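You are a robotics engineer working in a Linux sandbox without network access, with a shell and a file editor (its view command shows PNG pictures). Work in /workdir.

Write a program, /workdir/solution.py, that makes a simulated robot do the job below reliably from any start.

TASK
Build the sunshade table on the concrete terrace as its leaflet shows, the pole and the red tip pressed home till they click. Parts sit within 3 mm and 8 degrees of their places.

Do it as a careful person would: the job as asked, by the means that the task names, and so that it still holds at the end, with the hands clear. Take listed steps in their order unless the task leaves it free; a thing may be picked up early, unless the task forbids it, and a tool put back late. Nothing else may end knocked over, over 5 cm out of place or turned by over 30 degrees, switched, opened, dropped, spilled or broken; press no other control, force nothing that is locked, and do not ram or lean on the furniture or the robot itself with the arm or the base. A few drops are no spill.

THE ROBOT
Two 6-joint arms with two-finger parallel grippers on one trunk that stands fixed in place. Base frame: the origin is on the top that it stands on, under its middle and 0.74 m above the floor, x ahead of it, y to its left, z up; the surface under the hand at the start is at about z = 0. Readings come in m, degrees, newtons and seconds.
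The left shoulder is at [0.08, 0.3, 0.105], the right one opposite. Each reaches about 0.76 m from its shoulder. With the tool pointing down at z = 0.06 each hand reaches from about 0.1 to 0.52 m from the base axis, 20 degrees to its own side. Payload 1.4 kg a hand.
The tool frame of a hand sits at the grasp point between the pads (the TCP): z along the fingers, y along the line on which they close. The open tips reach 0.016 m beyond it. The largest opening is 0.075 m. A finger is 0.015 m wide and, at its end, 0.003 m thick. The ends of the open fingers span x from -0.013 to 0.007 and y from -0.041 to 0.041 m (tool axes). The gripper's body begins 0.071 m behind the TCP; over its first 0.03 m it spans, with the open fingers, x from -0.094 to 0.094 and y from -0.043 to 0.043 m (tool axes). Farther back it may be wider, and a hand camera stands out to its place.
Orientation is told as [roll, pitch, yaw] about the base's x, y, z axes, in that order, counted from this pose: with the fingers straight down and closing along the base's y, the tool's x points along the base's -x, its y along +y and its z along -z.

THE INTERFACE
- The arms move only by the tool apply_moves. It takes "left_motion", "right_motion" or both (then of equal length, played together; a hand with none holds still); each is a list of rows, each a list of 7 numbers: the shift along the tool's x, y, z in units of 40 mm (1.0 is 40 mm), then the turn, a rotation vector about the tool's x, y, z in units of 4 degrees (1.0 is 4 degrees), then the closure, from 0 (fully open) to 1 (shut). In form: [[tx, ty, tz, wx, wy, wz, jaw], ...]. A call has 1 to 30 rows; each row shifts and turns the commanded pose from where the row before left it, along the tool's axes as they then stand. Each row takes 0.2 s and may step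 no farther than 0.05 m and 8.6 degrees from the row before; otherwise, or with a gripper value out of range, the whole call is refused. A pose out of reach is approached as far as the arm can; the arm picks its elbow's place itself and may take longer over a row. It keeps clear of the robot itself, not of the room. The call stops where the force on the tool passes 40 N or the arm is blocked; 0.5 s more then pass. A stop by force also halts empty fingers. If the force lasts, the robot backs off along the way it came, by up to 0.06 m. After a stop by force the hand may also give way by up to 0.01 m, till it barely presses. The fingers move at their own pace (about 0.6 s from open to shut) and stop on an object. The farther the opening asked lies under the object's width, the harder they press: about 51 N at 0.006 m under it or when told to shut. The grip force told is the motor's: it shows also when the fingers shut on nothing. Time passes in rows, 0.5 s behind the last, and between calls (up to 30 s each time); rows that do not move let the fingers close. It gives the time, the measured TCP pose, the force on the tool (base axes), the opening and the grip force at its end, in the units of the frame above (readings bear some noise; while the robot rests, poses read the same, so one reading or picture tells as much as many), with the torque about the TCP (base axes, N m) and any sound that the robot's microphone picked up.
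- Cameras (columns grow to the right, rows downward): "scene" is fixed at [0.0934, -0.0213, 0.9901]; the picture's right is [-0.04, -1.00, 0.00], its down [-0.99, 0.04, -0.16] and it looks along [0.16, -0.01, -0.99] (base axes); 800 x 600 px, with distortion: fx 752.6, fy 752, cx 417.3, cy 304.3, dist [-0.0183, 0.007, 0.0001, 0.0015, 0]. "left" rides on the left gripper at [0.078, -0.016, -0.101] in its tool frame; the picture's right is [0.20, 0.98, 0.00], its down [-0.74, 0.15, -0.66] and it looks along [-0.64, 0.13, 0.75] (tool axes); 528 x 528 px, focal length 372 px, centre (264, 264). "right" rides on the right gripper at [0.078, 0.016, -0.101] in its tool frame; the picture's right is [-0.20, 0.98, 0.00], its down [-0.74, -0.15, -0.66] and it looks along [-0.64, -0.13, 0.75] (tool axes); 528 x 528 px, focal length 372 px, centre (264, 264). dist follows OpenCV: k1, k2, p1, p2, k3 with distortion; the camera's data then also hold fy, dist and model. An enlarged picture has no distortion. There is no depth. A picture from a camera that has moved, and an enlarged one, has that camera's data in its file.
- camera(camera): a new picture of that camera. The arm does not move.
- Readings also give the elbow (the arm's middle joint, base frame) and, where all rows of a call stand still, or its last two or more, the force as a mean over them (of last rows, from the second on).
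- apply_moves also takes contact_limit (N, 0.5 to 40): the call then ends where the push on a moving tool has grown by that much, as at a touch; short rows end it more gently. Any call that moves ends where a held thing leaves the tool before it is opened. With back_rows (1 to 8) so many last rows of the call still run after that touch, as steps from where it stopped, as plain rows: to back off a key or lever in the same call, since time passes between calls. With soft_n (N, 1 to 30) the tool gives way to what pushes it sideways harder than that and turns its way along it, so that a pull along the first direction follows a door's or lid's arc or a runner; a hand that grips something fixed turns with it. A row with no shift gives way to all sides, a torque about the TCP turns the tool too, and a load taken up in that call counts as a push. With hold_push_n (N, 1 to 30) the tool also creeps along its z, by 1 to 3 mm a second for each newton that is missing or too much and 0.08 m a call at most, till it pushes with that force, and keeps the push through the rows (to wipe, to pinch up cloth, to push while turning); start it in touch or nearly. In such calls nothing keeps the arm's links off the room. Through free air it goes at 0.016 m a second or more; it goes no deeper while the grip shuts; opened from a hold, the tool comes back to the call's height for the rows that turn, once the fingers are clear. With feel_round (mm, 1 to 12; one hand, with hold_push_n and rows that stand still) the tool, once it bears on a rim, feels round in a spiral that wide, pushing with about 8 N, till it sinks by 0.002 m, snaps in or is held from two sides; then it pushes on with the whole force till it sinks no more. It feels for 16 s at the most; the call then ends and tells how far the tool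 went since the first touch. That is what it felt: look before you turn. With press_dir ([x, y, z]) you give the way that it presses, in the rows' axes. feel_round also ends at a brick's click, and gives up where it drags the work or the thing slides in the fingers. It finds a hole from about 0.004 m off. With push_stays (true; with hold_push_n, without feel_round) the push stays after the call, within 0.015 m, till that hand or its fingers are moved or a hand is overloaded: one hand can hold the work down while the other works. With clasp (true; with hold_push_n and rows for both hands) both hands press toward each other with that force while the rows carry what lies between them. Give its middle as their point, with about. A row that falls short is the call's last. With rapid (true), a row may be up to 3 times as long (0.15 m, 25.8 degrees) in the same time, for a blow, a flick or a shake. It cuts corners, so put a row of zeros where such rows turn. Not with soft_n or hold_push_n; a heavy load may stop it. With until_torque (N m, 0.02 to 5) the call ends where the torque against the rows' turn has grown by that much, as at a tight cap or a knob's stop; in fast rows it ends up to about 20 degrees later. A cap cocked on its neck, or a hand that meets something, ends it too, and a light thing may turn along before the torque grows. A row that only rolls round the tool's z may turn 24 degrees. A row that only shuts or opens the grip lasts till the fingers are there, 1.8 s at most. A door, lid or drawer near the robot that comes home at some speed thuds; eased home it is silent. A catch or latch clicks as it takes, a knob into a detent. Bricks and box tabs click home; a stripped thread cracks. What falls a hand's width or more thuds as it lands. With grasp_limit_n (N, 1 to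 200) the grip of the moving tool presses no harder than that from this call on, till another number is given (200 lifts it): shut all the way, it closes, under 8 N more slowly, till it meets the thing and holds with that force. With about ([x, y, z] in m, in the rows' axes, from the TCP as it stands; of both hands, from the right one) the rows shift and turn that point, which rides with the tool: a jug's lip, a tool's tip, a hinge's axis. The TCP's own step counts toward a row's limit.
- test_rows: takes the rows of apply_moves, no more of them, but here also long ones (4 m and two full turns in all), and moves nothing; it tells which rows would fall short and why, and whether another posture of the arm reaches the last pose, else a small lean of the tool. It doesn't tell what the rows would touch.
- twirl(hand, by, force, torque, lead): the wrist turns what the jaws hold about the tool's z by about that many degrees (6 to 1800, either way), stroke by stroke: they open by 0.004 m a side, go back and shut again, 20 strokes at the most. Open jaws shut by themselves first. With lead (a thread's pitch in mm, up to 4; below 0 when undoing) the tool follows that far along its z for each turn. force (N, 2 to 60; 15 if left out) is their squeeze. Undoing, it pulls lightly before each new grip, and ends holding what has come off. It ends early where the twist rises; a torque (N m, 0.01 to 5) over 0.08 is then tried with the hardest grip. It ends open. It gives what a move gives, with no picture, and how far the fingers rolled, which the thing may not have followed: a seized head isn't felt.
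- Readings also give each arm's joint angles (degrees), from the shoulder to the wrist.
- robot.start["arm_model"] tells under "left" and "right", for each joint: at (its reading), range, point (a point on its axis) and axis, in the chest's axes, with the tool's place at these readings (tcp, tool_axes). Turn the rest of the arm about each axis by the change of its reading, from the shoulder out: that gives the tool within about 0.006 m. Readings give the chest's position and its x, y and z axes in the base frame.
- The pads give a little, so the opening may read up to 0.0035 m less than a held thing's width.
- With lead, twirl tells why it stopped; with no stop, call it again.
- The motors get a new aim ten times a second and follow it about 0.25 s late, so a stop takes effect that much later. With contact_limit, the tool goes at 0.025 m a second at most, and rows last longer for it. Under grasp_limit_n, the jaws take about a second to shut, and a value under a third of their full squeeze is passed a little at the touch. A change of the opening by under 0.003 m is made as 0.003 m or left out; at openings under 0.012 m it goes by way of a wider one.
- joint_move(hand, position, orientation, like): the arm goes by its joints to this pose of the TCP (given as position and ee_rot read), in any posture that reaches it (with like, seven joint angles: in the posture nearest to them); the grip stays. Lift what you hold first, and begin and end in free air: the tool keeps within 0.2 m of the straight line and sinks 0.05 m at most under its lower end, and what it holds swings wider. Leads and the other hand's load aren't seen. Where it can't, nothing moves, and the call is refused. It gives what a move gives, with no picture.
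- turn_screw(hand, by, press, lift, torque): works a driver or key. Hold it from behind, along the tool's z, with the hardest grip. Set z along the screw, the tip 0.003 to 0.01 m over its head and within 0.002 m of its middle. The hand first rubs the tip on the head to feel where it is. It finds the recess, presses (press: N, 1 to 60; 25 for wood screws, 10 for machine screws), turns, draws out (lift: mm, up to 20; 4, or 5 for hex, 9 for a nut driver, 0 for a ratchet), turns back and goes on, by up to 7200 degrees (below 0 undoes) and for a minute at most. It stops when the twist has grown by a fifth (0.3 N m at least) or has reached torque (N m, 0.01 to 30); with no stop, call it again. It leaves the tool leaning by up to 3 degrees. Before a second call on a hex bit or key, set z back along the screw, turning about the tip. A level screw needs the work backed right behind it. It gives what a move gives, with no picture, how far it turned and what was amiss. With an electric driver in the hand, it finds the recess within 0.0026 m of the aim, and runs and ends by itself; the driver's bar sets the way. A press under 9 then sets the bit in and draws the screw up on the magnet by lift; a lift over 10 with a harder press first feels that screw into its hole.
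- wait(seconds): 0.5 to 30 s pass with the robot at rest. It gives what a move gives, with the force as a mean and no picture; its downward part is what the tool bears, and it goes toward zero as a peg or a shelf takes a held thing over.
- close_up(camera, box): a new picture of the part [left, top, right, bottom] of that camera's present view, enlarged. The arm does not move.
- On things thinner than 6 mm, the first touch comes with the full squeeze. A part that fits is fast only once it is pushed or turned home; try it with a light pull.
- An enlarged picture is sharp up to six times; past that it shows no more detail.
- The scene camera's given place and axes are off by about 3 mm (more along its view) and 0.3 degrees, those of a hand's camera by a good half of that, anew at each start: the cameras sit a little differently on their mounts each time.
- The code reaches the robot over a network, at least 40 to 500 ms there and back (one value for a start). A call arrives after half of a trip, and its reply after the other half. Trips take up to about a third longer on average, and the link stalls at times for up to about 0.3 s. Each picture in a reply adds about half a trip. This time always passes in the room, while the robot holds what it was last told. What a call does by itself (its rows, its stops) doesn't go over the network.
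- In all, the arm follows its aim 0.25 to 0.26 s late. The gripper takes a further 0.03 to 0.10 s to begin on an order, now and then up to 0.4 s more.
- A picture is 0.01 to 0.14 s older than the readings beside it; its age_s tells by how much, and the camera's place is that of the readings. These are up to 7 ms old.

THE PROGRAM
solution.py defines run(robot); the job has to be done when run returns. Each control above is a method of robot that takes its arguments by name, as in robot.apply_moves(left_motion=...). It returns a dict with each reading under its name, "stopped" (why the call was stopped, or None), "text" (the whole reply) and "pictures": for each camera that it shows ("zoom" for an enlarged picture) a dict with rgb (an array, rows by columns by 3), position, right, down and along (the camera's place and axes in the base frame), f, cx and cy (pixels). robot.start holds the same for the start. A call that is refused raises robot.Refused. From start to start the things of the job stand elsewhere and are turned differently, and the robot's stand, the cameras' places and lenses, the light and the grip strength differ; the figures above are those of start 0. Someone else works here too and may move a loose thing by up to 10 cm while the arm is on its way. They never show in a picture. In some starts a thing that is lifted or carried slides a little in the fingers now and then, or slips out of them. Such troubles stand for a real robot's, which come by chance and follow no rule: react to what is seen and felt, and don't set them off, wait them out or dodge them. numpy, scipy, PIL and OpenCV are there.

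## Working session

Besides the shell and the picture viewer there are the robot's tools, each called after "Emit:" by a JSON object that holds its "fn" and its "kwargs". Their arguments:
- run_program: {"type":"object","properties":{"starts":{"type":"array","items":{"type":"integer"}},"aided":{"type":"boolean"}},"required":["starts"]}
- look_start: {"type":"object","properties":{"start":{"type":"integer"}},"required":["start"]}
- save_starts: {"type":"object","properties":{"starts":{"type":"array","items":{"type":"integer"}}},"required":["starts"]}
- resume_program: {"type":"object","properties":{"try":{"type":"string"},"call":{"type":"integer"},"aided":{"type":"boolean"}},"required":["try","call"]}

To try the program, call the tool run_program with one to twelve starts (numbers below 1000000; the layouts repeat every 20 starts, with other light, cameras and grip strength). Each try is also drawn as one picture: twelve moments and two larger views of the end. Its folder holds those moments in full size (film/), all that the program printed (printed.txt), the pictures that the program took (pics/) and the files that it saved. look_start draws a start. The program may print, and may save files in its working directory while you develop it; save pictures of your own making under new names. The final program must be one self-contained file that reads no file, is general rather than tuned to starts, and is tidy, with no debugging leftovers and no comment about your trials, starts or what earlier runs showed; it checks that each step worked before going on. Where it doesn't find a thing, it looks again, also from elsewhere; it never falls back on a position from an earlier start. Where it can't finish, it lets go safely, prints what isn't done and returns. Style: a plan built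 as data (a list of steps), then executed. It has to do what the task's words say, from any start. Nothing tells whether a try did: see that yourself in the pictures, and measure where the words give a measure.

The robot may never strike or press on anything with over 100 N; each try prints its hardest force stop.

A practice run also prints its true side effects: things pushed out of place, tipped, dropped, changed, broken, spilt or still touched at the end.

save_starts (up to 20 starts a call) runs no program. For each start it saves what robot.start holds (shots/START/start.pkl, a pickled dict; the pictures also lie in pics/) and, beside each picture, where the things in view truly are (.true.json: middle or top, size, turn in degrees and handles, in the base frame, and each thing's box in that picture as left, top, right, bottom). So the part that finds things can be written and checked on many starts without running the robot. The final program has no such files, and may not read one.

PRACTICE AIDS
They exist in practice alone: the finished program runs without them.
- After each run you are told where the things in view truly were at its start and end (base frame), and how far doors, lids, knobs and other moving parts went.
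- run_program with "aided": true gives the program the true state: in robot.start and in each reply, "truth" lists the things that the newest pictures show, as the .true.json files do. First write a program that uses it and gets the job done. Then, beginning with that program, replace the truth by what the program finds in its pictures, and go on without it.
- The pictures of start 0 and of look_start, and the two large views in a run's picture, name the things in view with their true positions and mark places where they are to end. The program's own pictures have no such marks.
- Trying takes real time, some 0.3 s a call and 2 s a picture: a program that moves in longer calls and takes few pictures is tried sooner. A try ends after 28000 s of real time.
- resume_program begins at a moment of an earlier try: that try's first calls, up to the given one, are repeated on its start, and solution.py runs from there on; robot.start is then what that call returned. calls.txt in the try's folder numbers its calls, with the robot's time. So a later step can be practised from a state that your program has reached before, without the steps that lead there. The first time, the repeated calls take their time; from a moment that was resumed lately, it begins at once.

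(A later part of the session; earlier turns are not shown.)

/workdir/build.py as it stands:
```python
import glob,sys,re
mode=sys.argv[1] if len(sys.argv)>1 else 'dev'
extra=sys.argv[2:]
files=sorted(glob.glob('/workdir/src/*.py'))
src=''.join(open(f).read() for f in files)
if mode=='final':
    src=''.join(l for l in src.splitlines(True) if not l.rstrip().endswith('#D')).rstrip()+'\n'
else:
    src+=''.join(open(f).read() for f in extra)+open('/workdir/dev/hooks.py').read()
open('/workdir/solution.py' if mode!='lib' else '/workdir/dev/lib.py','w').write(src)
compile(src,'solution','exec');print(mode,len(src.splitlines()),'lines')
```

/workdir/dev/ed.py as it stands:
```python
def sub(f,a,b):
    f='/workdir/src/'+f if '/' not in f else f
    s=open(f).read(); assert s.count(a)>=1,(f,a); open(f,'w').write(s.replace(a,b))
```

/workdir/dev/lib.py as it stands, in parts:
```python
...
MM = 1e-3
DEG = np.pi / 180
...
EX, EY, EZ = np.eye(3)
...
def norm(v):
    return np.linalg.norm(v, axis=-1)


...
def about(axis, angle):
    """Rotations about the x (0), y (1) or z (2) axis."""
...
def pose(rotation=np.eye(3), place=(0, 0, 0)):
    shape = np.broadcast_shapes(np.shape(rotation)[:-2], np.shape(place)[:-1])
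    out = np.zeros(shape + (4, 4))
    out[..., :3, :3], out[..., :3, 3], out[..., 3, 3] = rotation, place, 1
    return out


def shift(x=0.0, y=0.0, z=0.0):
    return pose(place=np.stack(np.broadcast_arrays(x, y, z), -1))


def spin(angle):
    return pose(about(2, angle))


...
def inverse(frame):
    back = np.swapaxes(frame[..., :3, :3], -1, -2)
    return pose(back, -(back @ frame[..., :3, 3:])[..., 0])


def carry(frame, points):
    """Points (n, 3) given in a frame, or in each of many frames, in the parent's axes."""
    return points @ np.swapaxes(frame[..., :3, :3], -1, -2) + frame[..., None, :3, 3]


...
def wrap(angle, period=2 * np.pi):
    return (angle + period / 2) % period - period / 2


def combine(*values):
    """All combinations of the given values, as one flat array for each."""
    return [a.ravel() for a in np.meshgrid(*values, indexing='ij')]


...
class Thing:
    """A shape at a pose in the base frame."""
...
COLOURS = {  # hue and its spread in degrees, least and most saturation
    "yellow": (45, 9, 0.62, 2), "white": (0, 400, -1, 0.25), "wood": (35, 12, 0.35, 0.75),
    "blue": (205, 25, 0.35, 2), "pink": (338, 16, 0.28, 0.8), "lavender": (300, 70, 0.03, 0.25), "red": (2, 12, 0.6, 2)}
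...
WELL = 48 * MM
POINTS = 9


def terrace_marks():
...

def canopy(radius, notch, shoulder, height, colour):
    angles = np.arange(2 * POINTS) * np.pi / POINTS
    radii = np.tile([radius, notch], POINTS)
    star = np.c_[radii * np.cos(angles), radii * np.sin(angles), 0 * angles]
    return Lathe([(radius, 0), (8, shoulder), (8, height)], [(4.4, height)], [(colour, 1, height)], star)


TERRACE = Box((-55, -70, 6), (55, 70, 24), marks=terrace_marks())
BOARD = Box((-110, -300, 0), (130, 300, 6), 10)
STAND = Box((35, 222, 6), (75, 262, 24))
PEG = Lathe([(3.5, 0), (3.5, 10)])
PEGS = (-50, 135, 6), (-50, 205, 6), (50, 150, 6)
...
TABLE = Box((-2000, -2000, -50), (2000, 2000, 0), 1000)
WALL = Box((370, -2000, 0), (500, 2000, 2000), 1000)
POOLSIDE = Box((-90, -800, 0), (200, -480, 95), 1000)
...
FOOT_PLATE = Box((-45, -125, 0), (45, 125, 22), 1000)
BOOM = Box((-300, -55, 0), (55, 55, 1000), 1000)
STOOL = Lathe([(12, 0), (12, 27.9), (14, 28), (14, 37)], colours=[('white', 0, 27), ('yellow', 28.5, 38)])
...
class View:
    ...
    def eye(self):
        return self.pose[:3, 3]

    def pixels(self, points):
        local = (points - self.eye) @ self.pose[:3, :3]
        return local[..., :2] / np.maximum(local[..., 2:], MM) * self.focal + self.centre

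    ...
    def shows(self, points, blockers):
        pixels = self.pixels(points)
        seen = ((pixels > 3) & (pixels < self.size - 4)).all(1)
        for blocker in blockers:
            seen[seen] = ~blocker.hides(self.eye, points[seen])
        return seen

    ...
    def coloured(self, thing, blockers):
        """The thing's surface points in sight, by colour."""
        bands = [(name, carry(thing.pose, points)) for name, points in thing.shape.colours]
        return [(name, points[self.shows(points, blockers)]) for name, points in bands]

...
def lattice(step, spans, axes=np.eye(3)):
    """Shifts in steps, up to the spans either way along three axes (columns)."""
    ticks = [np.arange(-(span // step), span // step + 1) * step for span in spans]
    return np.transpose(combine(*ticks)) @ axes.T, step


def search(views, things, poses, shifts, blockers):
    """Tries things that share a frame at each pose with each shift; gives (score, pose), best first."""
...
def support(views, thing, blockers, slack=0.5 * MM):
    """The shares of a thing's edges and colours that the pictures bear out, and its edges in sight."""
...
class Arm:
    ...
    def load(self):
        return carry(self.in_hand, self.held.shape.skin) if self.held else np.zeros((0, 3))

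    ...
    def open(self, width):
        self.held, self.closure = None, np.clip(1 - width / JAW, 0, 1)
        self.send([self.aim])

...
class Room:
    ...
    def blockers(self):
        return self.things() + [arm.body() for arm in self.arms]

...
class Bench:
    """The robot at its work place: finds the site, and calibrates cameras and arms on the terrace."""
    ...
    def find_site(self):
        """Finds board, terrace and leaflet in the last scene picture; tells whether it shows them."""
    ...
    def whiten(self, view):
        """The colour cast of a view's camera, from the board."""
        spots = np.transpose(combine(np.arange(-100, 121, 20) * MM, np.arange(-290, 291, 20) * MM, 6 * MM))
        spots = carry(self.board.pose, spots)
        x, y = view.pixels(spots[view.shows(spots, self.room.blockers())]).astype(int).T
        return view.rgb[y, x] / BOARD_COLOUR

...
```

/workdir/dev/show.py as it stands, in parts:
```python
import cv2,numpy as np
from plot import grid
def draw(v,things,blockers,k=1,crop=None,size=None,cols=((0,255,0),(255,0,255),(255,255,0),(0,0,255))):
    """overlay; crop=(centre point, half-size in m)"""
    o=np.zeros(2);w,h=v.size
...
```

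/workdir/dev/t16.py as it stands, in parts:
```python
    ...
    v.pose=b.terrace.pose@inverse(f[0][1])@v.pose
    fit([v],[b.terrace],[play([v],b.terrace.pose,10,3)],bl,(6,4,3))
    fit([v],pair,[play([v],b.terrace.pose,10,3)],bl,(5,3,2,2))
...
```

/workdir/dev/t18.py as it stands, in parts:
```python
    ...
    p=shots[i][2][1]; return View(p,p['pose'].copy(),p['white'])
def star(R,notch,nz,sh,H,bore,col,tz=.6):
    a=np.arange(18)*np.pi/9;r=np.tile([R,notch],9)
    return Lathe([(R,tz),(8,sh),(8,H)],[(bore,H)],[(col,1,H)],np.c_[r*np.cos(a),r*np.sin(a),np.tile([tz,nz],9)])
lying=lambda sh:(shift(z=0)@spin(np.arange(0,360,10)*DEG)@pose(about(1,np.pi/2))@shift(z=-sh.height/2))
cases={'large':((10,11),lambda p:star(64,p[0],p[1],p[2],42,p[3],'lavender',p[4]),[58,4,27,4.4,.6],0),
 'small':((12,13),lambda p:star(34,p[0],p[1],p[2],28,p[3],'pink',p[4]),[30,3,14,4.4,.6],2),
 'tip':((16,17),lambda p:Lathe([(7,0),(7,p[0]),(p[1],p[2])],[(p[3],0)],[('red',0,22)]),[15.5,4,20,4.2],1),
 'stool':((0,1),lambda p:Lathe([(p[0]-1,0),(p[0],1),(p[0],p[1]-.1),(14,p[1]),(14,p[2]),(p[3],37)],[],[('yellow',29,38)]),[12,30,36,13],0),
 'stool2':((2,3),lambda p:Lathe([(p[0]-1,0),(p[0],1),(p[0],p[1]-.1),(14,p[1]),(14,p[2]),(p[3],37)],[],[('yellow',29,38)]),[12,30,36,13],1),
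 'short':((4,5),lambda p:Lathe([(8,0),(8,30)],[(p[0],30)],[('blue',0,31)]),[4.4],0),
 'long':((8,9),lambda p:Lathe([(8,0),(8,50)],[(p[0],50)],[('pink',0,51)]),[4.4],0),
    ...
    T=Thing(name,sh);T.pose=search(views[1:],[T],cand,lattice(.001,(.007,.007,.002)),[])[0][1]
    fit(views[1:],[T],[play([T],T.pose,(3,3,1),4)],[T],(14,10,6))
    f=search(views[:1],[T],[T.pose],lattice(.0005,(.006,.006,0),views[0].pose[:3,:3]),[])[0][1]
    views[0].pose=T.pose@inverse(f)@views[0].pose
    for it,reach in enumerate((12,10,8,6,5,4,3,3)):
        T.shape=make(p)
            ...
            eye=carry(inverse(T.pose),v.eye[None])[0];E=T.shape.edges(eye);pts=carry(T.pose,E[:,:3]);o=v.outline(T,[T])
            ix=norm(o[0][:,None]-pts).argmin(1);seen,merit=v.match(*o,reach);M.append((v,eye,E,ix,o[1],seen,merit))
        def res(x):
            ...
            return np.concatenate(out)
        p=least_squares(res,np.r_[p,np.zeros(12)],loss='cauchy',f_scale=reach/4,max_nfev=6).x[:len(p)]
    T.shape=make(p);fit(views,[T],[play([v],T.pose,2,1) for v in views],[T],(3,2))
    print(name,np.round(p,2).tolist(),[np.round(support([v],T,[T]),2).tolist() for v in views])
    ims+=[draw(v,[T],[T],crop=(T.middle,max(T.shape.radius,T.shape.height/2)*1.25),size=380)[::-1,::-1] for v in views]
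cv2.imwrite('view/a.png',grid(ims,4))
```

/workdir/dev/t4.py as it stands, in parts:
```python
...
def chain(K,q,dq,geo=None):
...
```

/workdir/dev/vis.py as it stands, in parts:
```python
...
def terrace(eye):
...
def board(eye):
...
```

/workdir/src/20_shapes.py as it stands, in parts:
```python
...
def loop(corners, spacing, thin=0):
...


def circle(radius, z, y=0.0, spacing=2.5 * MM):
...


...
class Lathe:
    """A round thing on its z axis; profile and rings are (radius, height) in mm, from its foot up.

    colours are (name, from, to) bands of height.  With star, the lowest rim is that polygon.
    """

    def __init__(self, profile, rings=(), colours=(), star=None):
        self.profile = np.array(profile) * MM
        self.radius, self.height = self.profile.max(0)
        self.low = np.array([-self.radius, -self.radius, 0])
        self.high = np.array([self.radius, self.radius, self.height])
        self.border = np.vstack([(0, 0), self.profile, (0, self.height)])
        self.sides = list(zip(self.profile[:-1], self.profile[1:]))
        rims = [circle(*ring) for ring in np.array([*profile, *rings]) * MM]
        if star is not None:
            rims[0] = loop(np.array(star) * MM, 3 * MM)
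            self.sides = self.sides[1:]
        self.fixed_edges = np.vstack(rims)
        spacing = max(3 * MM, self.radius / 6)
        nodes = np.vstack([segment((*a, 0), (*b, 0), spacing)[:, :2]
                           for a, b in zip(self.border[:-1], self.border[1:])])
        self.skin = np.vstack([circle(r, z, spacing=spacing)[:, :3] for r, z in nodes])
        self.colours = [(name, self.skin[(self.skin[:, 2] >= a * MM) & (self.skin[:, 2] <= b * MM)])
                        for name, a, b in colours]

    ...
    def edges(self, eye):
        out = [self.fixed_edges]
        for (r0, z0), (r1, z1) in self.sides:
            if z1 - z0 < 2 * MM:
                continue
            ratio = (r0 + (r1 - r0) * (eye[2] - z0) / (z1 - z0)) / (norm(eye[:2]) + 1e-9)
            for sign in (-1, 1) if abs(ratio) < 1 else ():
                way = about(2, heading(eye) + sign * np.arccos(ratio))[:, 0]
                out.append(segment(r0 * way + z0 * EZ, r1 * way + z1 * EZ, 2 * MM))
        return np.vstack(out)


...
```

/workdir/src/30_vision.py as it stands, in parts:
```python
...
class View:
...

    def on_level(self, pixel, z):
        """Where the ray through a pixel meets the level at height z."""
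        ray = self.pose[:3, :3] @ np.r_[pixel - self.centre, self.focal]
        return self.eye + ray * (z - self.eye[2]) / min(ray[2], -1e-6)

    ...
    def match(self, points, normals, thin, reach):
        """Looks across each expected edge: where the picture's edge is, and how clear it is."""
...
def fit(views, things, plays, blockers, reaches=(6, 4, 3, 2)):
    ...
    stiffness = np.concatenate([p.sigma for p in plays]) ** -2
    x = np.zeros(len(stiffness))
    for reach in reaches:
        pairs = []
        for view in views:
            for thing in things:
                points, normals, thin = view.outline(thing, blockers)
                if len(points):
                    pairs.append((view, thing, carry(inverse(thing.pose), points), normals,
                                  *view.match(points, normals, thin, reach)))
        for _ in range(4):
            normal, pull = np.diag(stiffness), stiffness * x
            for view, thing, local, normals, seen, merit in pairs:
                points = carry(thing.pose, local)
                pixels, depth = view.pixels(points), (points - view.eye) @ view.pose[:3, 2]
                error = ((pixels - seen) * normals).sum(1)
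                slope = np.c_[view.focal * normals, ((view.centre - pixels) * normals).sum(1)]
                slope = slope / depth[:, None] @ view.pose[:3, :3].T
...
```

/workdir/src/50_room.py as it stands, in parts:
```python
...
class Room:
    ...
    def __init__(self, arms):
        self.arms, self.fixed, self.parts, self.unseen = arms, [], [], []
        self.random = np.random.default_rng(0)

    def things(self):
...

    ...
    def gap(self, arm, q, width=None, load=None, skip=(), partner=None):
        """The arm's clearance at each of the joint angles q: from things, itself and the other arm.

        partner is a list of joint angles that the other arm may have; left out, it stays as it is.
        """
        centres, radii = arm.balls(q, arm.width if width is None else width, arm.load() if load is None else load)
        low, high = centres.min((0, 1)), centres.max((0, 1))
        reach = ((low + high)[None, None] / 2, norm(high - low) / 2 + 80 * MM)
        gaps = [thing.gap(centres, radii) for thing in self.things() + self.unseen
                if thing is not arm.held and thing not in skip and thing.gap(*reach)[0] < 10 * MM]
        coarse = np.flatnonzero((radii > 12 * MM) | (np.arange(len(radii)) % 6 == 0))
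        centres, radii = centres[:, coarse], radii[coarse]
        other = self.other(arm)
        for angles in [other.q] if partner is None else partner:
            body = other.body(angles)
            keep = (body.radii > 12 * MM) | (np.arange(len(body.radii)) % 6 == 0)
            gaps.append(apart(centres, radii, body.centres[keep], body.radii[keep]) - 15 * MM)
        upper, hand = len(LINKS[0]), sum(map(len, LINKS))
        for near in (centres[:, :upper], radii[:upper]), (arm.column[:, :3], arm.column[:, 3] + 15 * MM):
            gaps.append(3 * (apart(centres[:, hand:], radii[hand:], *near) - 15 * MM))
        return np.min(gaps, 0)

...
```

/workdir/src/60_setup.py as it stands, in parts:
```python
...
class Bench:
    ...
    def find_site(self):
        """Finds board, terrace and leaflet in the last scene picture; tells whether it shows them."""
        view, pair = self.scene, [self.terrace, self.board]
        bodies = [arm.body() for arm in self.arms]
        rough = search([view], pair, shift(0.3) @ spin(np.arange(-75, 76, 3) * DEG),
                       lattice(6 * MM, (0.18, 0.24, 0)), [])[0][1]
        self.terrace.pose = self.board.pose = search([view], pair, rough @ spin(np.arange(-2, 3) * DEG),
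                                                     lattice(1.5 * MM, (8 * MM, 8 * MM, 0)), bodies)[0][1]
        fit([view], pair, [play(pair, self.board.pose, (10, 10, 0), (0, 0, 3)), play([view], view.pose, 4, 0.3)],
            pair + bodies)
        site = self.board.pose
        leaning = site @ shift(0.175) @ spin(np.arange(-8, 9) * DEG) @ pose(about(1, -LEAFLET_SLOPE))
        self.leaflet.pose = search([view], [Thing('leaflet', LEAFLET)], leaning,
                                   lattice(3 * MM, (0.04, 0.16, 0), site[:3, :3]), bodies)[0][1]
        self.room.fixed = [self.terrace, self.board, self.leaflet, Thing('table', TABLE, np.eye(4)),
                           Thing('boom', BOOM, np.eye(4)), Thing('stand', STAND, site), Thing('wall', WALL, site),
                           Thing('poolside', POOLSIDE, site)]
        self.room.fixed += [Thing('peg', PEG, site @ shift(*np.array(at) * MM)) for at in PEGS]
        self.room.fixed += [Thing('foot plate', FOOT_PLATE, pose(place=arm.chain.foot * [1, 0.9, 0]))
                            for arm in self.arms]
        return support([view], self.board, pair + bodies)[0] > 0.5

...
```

View /workdir/view/a.png

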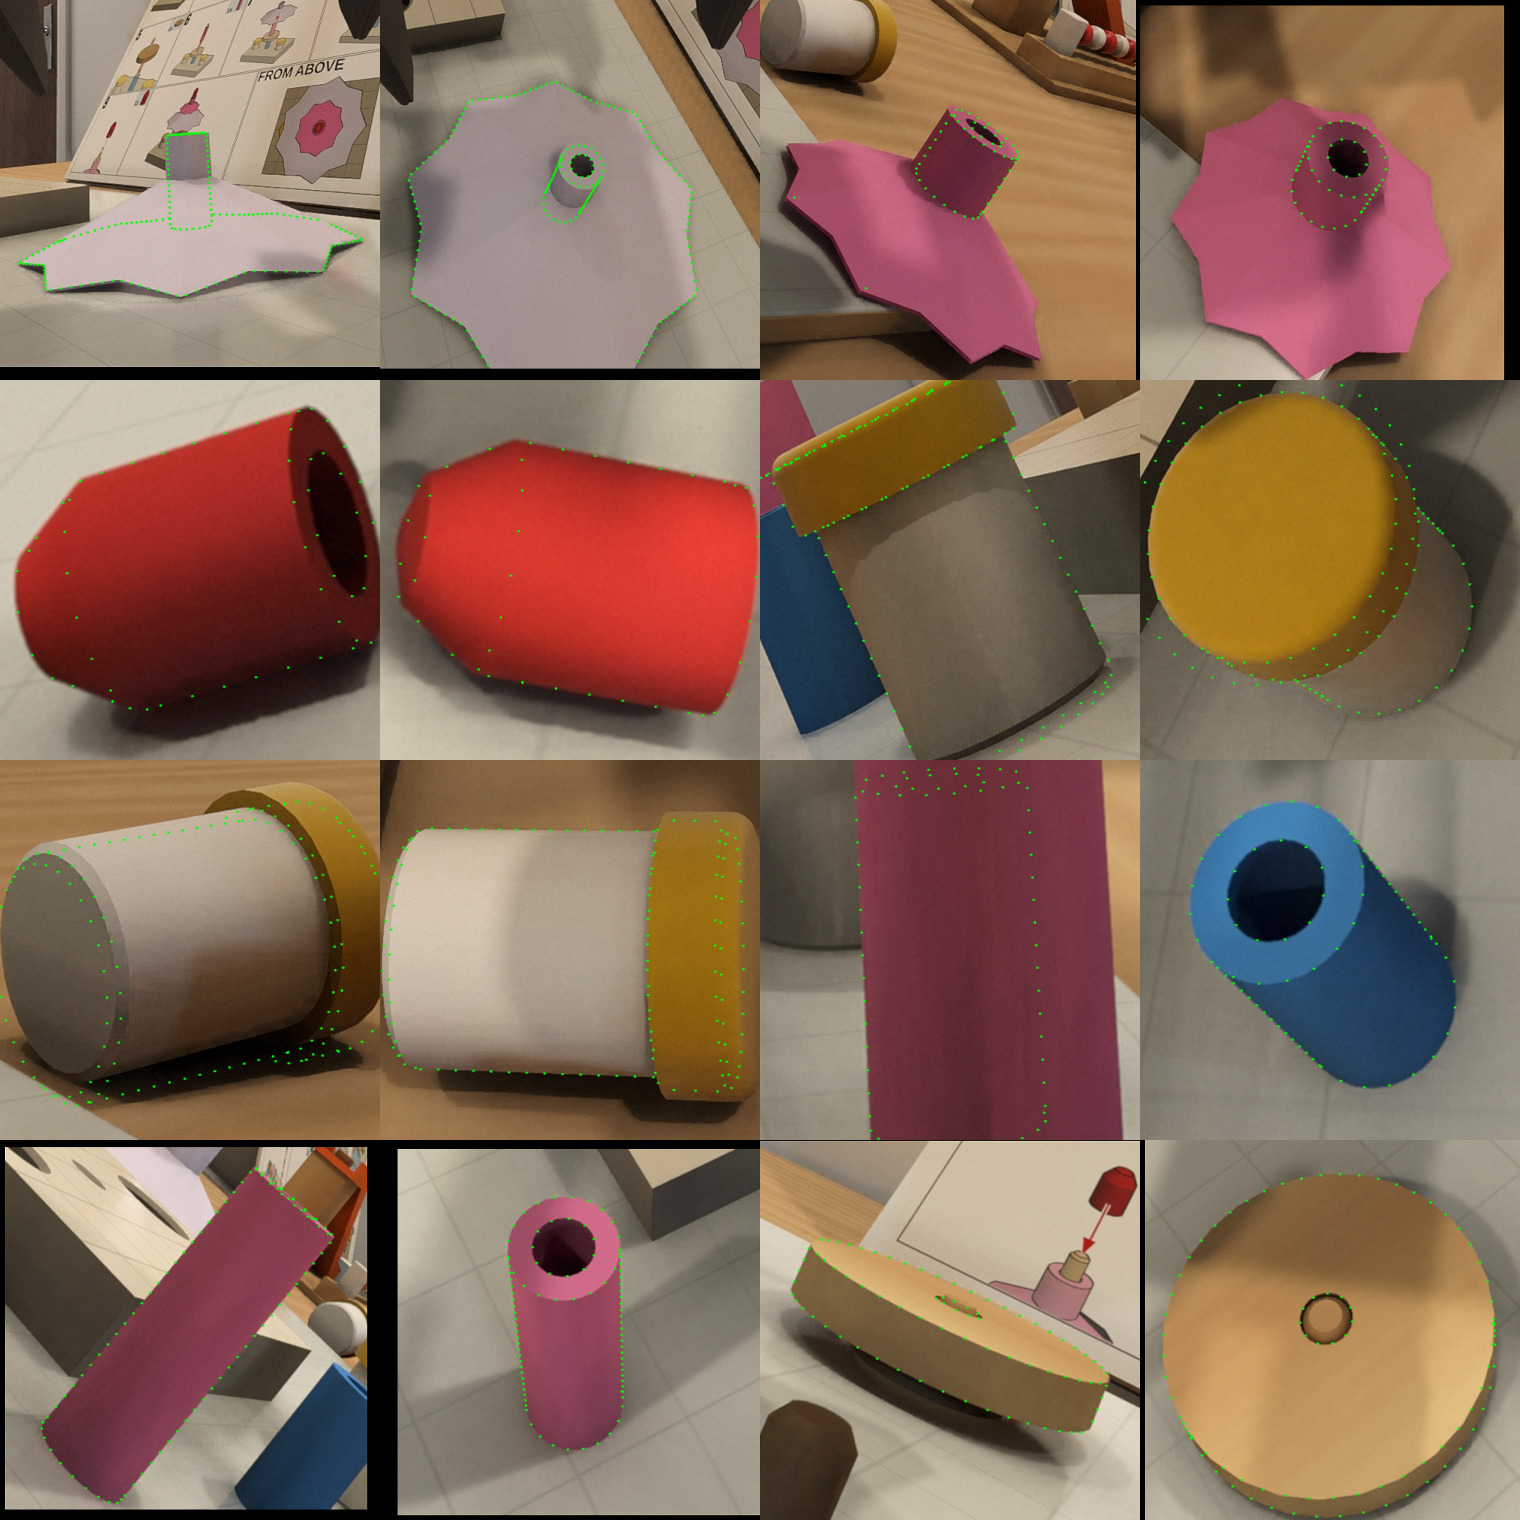

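```bash
cd /workdir && python3 - <<'E'
import sys;sys.path.insert(0,'dev')
from ed import sub
sub('30_vision.py','''    def on_level(self''','''    def grain(self, points):
        """The pixels, one at least, to the smallest detail that the shapes get right at these points."""
        return max(1.0, 0.3 * MM * self.focal / np.median(norm(points - self.eye)))

    def on_level(self''')
sub('30_vision.py','''                    pairs.append((view, thing, carry(inverse(thing.pose), points), normals,
                                  *view.match(points, normals, thin, reach)))''','''                    grain = view.grain(points)
                    pairs.append((view, thing, carry(inverse(thing.pose), points), normals / grain,
                                  *view.match(points, normals, thin, round(reach * grain))))''')
sub('20_shapes.py','''    """A round thing on its z axis; profile and rings are (radius, height) in mm, from its foot up.

    colours are (name, from, to) bands of height.  With star, the lowest rim is that polygon.
    """

    def __init__(self, profile, rings=(), colours=(), star=None):''','''    """A round thing on its z axis; its profile and the rings that show are (radius, height) in mm.

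    colours are (name, from, to) bands of height.  With star, it has that polygon as its lowest rim.
    """

    def __init__(self, profile, rings=(), colours=(), star=None):''')
sub('20_shapes.py','''        rims = [circle(*ring) for ring in np.array([*profile, *rings]) * MM]
        if star is not None:
            rims[0] = loop(np.array(star) * MM, 3 * MM)
            self.sides = self.sides[1:]
        self.fixed_edges = np.vstack(rims)''','''        rims = [circle(*ring, spacing=1.5 * MM) for ring in np.array(rings or profile) * MM]
        if star is not None:
            rims.append(loop(np.array(star) * MM, 3 * MM))
            self.sides = self.sides[-1:]
        self.fixed_edges = np.vstack(rims)''')
sub('20_shapes.py',"r1 * way + z1 * EZ, 2 * MM))","r1 * way + z1 * EZ, 1.5 * MM))")
s=open('dev/t18.py').read()
a=s.index('def star');b=s.index('ims=[]')
s=s[:a]+'''def star(R,notch,nz,sh,H,bore,col,tz=.6):
    a=np.arange(18)*np.pi/9;r=np.tile([R,notch],9)
    return Lathe([(R,tz-.01),(notch,max(nz,tz+.1)-.3),(8,sh),(8,H)],[(8,sh),(8,H),(bore,H)],[(col,1,H)],np.c_[r*np.cos(a),r*np.sin(a),np.tile([tz,nz],9)])
lying=lambda sh:(shift(z=0)@spin(np.arange(0,360,10)*DEG)@pose(about(1,np.pi/2))@shift(z=-sh.height/2))
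st=lambda p:Lathe([(11,0),(p[0],1),(p[0],p[1]-.1),(14,p[1]),(14,35.5),(12.5,37)],[(p[0]-p[4]/2,p[4]/2),(p[0],p[1]-.1),(14,p[1]),(p[2],p[3])],[('yellow',29,38)])
cases={'large':((10,11),lambda p:star(64,p[0],p[1],p[2],42,p[3],'lavender',p[4]),[55.8,3.5,27,4.4,.8],0),
 'small':((12,13),lambda p:star(34,p[0],p[1],p[2],28,p[3],'pink',p[4]),[29.6,2.5,13.5,4.4,.8],2),
 'stool':((0,1),st,[12,30,13.5,36.5,1],0),'stool2':((2,3),st,[12,30,13.5,36.5,1],1),
 'pole':((14,15),lambda p:Lathe([(4,0),(4,p[0]),(p[1],147)],[(4,p[0]),(p[1],147)],[('wood',0,148)]),[145.5,2.8],0)}
'''+s[b:]
s=s.replace("(14,10,6))","(6,4,3))").replace("enumerate((12,10,8,6,5,4,3,3))","enumerate((6,5,4,3,3,2,2,2))").replace("v.match(*o,reach)","v.match(*o,round(reach*v.grain(pts)))").replace("f_scale=reach/4","f_scale=reach/3")
s=s.replace("crop=(T.middle,max(T.shape.radius,T.shape.height/2)*1.25)","crop=(T.middle,max(T.shape.radius,T.shape.height/2)*1.3) if name!='pole' else (T.middle+.06*EZ,.025)")
open('dev/t18.py','w').write(s)
E
python3 build.py lib dev/exp3.py; python3 dev/t18.py large small stool stool2 pole
```

```text
lib 1045 lines
[(0, 'toy stool'), (1, 'toy stool'), (2, 'toy stool'), (3, 'toy stool'), (4, 'short paper sleeve'), (5, 'short paper sleeve'), (6, 'round table top'), (7, 'round table top'), (8, 'long paper sleeve'), (9, 'long paper sleeve'), (10, 'large canopy'), (11, 'large canopy'), (12, 'small canopy'), (13, 'small canopy'), (14, 'bamboo pole'), (15, 'bamboo pole'), (16, 'sunshade tip'), (17, 'sunshade tip'), (18, 'terrace'), (19, 'terrace')]
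large [55.78, 3.45, 25.35, 4.39, 1.04] [[0.8, 0.59, 151.0], [0.67, 0.56, 199.0]]
small [29.55, 1.99, 12.92, 4.44, 0.64] [[0.76, 0.87, 127.0], [0.55, 0.84, 142.0]]
stool [12.03, 28.65, 13.93, 36.47, 1.91] [[0.96, 0.83, 103.0], [0.97, 0.86, 97.0]]
stool2 [12.09, 30.11, 13.92, 37.86, 1.37] [[0.99, 0.52, 126.0], [0.72, 0.8, 105.0]]
pole [145.31, 2.88] [[0.98, 0.98, 161.0], [0.93, 0.98, 217.0]]
```

View /workdir/view/a.png

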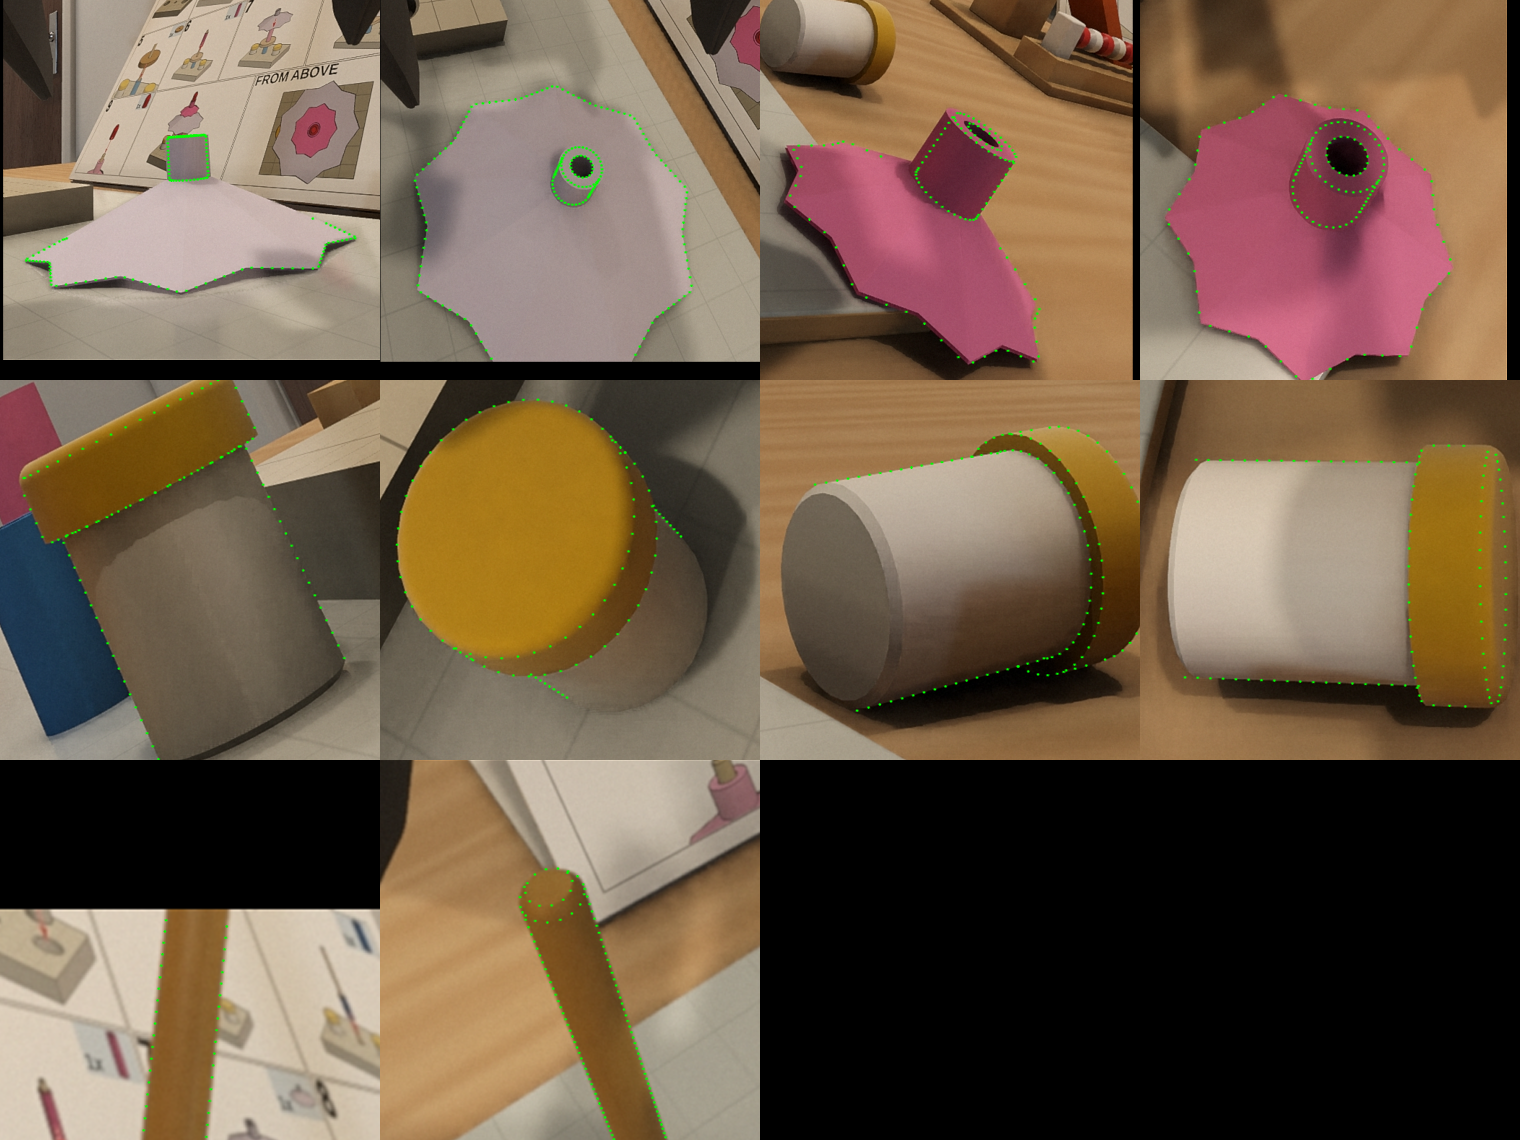

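```bash
cd /workdir && python3 - <<'E'
s=open('src/25_kit.py').read()
a=s.index('def canopy');b=s.index('TERRACE = Box')
s=s[:a]+'''def canopy(radius, notch_height, shoulder, height, colour):
    angles = np.arange(2 * POINTS) * np.pi / POINTS
    radii = np.tile([radius, 0.87 * radius], POINTS)
    star = np.c_[radii * np.cos(angles), radii * np.sin(angles), np.tile([0.7, notch_height], POINTS)]
    return Lathe([(radius, 0.5), (0.87 * radius, notch_height - 0.3), (8, shoulder), (8, height)],
                 [(8, shoulder), (8, height), (BORE, height)], [(colour, 3, height + 1)], star)


def tube(radius, height, colour):
    rings = [(r, z) for r in (BORE, radius) for z in (0, height)]
    return Lathe([(radius, 0), (radius, height)], rings, [(colour, -1, height + 1)])


'''+s[b:s.index('STOOL = ')]+'''STOOL = Lathe([(10.9, 0), (12, 1.2), (12, 28.9), (14, 29), (14, 35.5), (12.5, 37)],
              [(12, 1.2), (12, 28.9), (14, 29), (13.6, 36.3)], [('white', -1, 27), ('yellow', 29.5, 38)])
POLE = Lathe([(2.8, 0), (4, 1.5), (4, 145.5), (2.8, 147)], colours=[('wood', -1, 148)])
SHORT_SLEEVE = tube(8, 30, 'blue')
LONG_SLEEVE = tube(8, 50, 'pink')
TABLE_TOP = tube(27.8, 8, 'wood')
LARGE_CANOPY = canopy(64, 3.4, 25.4, 42, 'lavender')
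SMALL_CANOPY = canopy(34, 2, 13, 28, 'pink')
TIP = Lathe([(7, 0), (7, 15), (3.9, 20), (1, 21)], [(4.3, 0), (7, 0), (7, 15), (3.9, 20)], [('red', -1, 22)])
'''
s=s.replace("POINTS = 9\n","POINTS = 9\nBORE = 4.45\n")
open('src/25_kit.py','w').write(s)
E
python3 build.py lib dev/exp3.py
cat > dev/t19.py <<'E'
import sys;sys.path.insert(0,'dev')
from lib import *
from show import *
import json,glob
def truth(s): return json.load(open(glob.glob(f'shots/{s}/pics/*scene*.true.json')[0]))['things']
S={'toy stool':STOOL,'short paper sleeve':SHORT_SLEEVE,'long paper sleeve':LONG_SLEEVE,'round table top':TABLE_TOP,'large canopy':LARGE_CANOPY,'small canopy':SMALL_CANOPY,'bamboo pole':POLE,'sunshade tip':TIP}
SC=pickle.load(open('dev/scene.pkl','rb'))
class Fake:
    def __init__(s,n): s.start=pickle.load(open(f'shots/{n}/start.pkl','rb'))
def bench(s):
    b=Bench(Fake(s));b.find_site();b.scene.white=np.median(b.whiten(b.scene),0);return b
if __name__=='__main__':
  stats={};poses={}
  for s in range(40):
    b=bench(s);v=b.scene;tr=truth(s);bl=b.room.blockers()
    ter=[t for t in tr if t['name']=='concrete terrace'][0];off=np.r_[b.terrace.pose[:2,3]-ter['centre'][:2],0]
    poses[s]=[]
    for t in tr:
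        if t['name'] not in S: continue
        sh=S[t['name']];T=Thing(t['name'],sh)
        c=shift(*(t['centre']+off))@spin(np.arange(0,360,10)*DEG if t['tilt']>45 else np.arange(0,40,4)*DEG)@pose(about(1,(t['tilt'] if t['tilt']>45 else 0)*DEG))@shift(z=-sh.height/2)
        T.pose=search([v],[T],c,lattice(.001,(.004,.004,0)),bl)[0][1]
        poses[s].append((t['name'],T.pose,t['tilt']))
        hsv=cv2.cvtColor((cv2.GaussianBlur(v.rgb,(0,0),.8)/(255*v.white)).astype('f4'),cv2.COLOR_RGB2HSV)
        for name,pts in v.coloured(T,bl+[T]):
            if len(pts)<15: continue
            px=v.pixels(pts);x,y=np.rint(px).astype(int).T;h=hsv[y,x].copy();h[:,0]=wrap(h[:,0]-COLOURS[name][0],360)+COLOURS[name][0]
            stats.setdefault((t['name'],name),[]).append(np.percentile(h,[30,50,80],axis=0))
    for nm,pts in (('board',carry(b.board.pose,np.transpose(combine(np.arange(-100,121,10)*MM,np.arange(-290,291,10)*MM,6*MM)))),('table',np.transpose(combine(np.arange(.12,.55,.02),np.arange(-.42,.42,.02),0.)))):
        x,y=v.pixels(pts[v.shows(pts+MM*EZ,bl)]).astype(int).T;h=hsv[y,x];stats.setdefault((nm,''),[]).append(np.percentile(h,[10,50,90],axis=0))
  for k,a in stats.items():
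    a=np.array(a)*[1,100,100];print(k,len(a))
    for j,n in enumerate('HSV'): print('   ',n,'lo',np.percentile(a[:,0,j],[0,10,50]),'med',np.percentile(a[:,1,j],[0,50,100]),'hi',np.percentile(a[:,2,j],[50,90,100]))
  pickle.dump(poses,open('dev/poses.pkl','wb'))
E
python3 dev/t19.py
```

```text
lib 1052 lines
numpy/_core/fromnumeric.py:3860: RuntimeWarning: Mean of empty slice.
  return _methods._mean(a, axis=axis, dtype=dtype,
numpy/_core/_methods.py:136: RuntimeWarning: invalid value encountered in divide
  ret = um.true_divide(
Traceback (most recent call last):
  File "/workdir/dev/t19.py", line 30, in <module>
    x,y=v.pixels(pts[v.shows(pts+MM*EZ,bl)]).astype(int).T;h=hsv[y,x];stats.setdefault((nm,''),[]).append(np.percentile(h,[10,50,90],axis=0))
                                                                                                          ~~~~~~~~~~~~~^^^^^^^^^^^^^^^^^^^^^
IndexError: index -1 is out of bounds for axis 0 with size 0
```

```bash
cd /workdir && python3 - <<'E'
import sys;sys.path.insert(0,'dev')
from ed import sub
s=open('src/60_setup.py').read()
a=s.index("        self.room.fixed = [self.terrace");b=s.index("        return support([view], self.board")
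s=s[:a]+'''        self.room.fixed = [self.terrace, self.board, self.leaflet, Thing('table', TABLE, np.eye(4)),
                           Thing('stand', STAND, site), Thing('poolside', POOLSIDE, site)]
        self.room.fixed += [Thing('peg', PEG, site @ shift(*np.array(at) * MM)) for at in PEGS]
        self.room.fixed += [Thing('foot plate', FOOT_PLATE, pose(place=arm.chain.foot * [1, 0.9, 0]))
                            for arm in self.arms]
        self.room.bounds = [Thing('boom', BOOM, np.eye(4)), Thing('wall', WALL, site)]
'''+s[b:]
open('src/60_setup.py','w').write(s)
sub('50_room.py',"self.arms, self.fixed, self.parts, self.unseen = arms, [], [], []","self.arms, self.fixed, self.parts, self.bounds = arms, [], [], []")
sub('50_room.py',"self.things() + self.unseen","self.things() + self.bounds")
E
python3 build.py lib dev/exp3.py;python3 dev/t19.py
```

```text
lib 1052 lines
('toy stool', 'white') 77
    H lo [34.5 35.3 40.1] med [35.2 42.2 72.2] hi [48.2 65.4 87.2]
    S lo [ 7.9  9.3 14.3] med [ 9.1 19.4 65.6] hi [28.4 60.9 70.3]
    V lo [36.  41.2 47.9] med [37.2 51.4 76.5] hi [56.5 84.2 89.1]
('toy stool', 'yellow') 76
    H lo [35.1 37.5 43.8] med [36.4 44.4 47.8] hi [45.2 47.2 51. ]
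    S lo [21.4 48.6 56.6] med [39.2 68.3 76.1] hi [78.3 82.1 83.2]
    V lo [35.6 45.  60.9] med [39.3 68.8 81. ] hi [74.6 82.  86.5]
('short paper sleeve', 'blue') 40
    H lo [ 43.7 200.8 205.7] med [197.6 207.7 210.1] hi [209.6 210.8 213.1]
    S lo [12.6 21.8 34.9] med [28.5 47.6 60.4] hi [64.8 66.8 71.9]
    V lo [23.4 32.9 37.5] med [30.4 41.2 57.8] hi [53.4 63.8 71.9]
('round table top', 'wood') 40
    H lo [34.6 35.2 36.3] med [35.7 37.6 40.3] hi [39.6 41.5 42.9]
    S lo [34.4 37.6 40. ] med [40.3 43.4 46.6] hi [47.1 48.7 50. ]
    V lo [65.2 67.3 71.4] med [70.3 77.1 83. ] hi [80.7 84.9 88.6]
('long paper sleeve', 'pink') 38
    H lo [338.5 339.6 342.3] med [339.8 345.2 356.6] hi [356.7 369.3 381.6]
    S lo [24.  26.6 33.5] med [33.5 41.4 49. ] hi [49.2 51.9 54.5]
    V lo [43.8 47.6 54.5] med [49.9 59.7 68.1] hi [69.  75.2 79.9]
('large canopy', 'lavender') 32
    H lo [240.  272.9 305.3] med [268.4 325.1 356.6] hi [344.3 367.  407.4]
    S lo [0.9 2.  3. ] med [1.5 3.5 4.8] hi [ 4.6  5.6 21.5]
    V lo [39.1 61.6 66.7] med [64.9 71.4 83.4] hi [80.4 85.4 86.9]
('small canopy', 'pink') 34
    H lo [333.8 337.  338.4] med [335.2 339.1 388.4] hi [340.4 349.1 389.8]
    S lo [ 9.9 39.8 43.5] med [12.2 44.5 49.1] hi [46.7 50.4 51.6]
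    V lo [14.3 66.1 74.9] med [14.8 79.4 90.8] hi [83.5 86.9 92.6]
('bamboo pole', 'wood') 38
    H lo [34.4 35.4 36.3] med [34.8 37.1 40.3] hi [38.4 40.2 51.8]
    S lo [20.8 45.5 49.6] med [41.8 54.8 58.9] hi [60.9 63.1 66.2]
    V lo [40.  48.3 52.8] med [48.3 56.  63.2] hi [62.  67.4 72.9]
('sunshade tip', 'red') 39
    H lo [2.5 3.6 4.5] med [ 3.2  6.6 17.5] hi [11.4 22.2 62.9]
    S lo [ 6.1 37.  55.5] med [31.9 66.6 73.9] hi [74.3 76.6 78.4]
    V lo [31.6 42.1 51.1] med [41.7 61.5 79.1] hi [71.2 77.1 85.5]
('board', '') 40
    H lo [44.4 46.8 52.8] med [62.4 69.3 99.4] hi [105.3 289.7 318.6]
    S lo [2.5 3.7 5.7] med [5.6 7.9 9.1] hi [11.9 18.7 23.1]
    V lo [51.6 54.4 57.9] med [72.9 73.4 75.2] hi [80.9 85.  87.7]
('table', '') 40
    H lo [32.6 33.1 33.8] med [33.9 35.1 37.4] hi [37.2 38.7 40.5]
    S lo [34.2 35.7 38.9] med [39.8 42.7 45.8] hi [46.6 47.9 48.8]
    V lo [41.2 48.8 54.5] med [60.3 71.1 77.5] hi [81.2 84.7 90.4]
```

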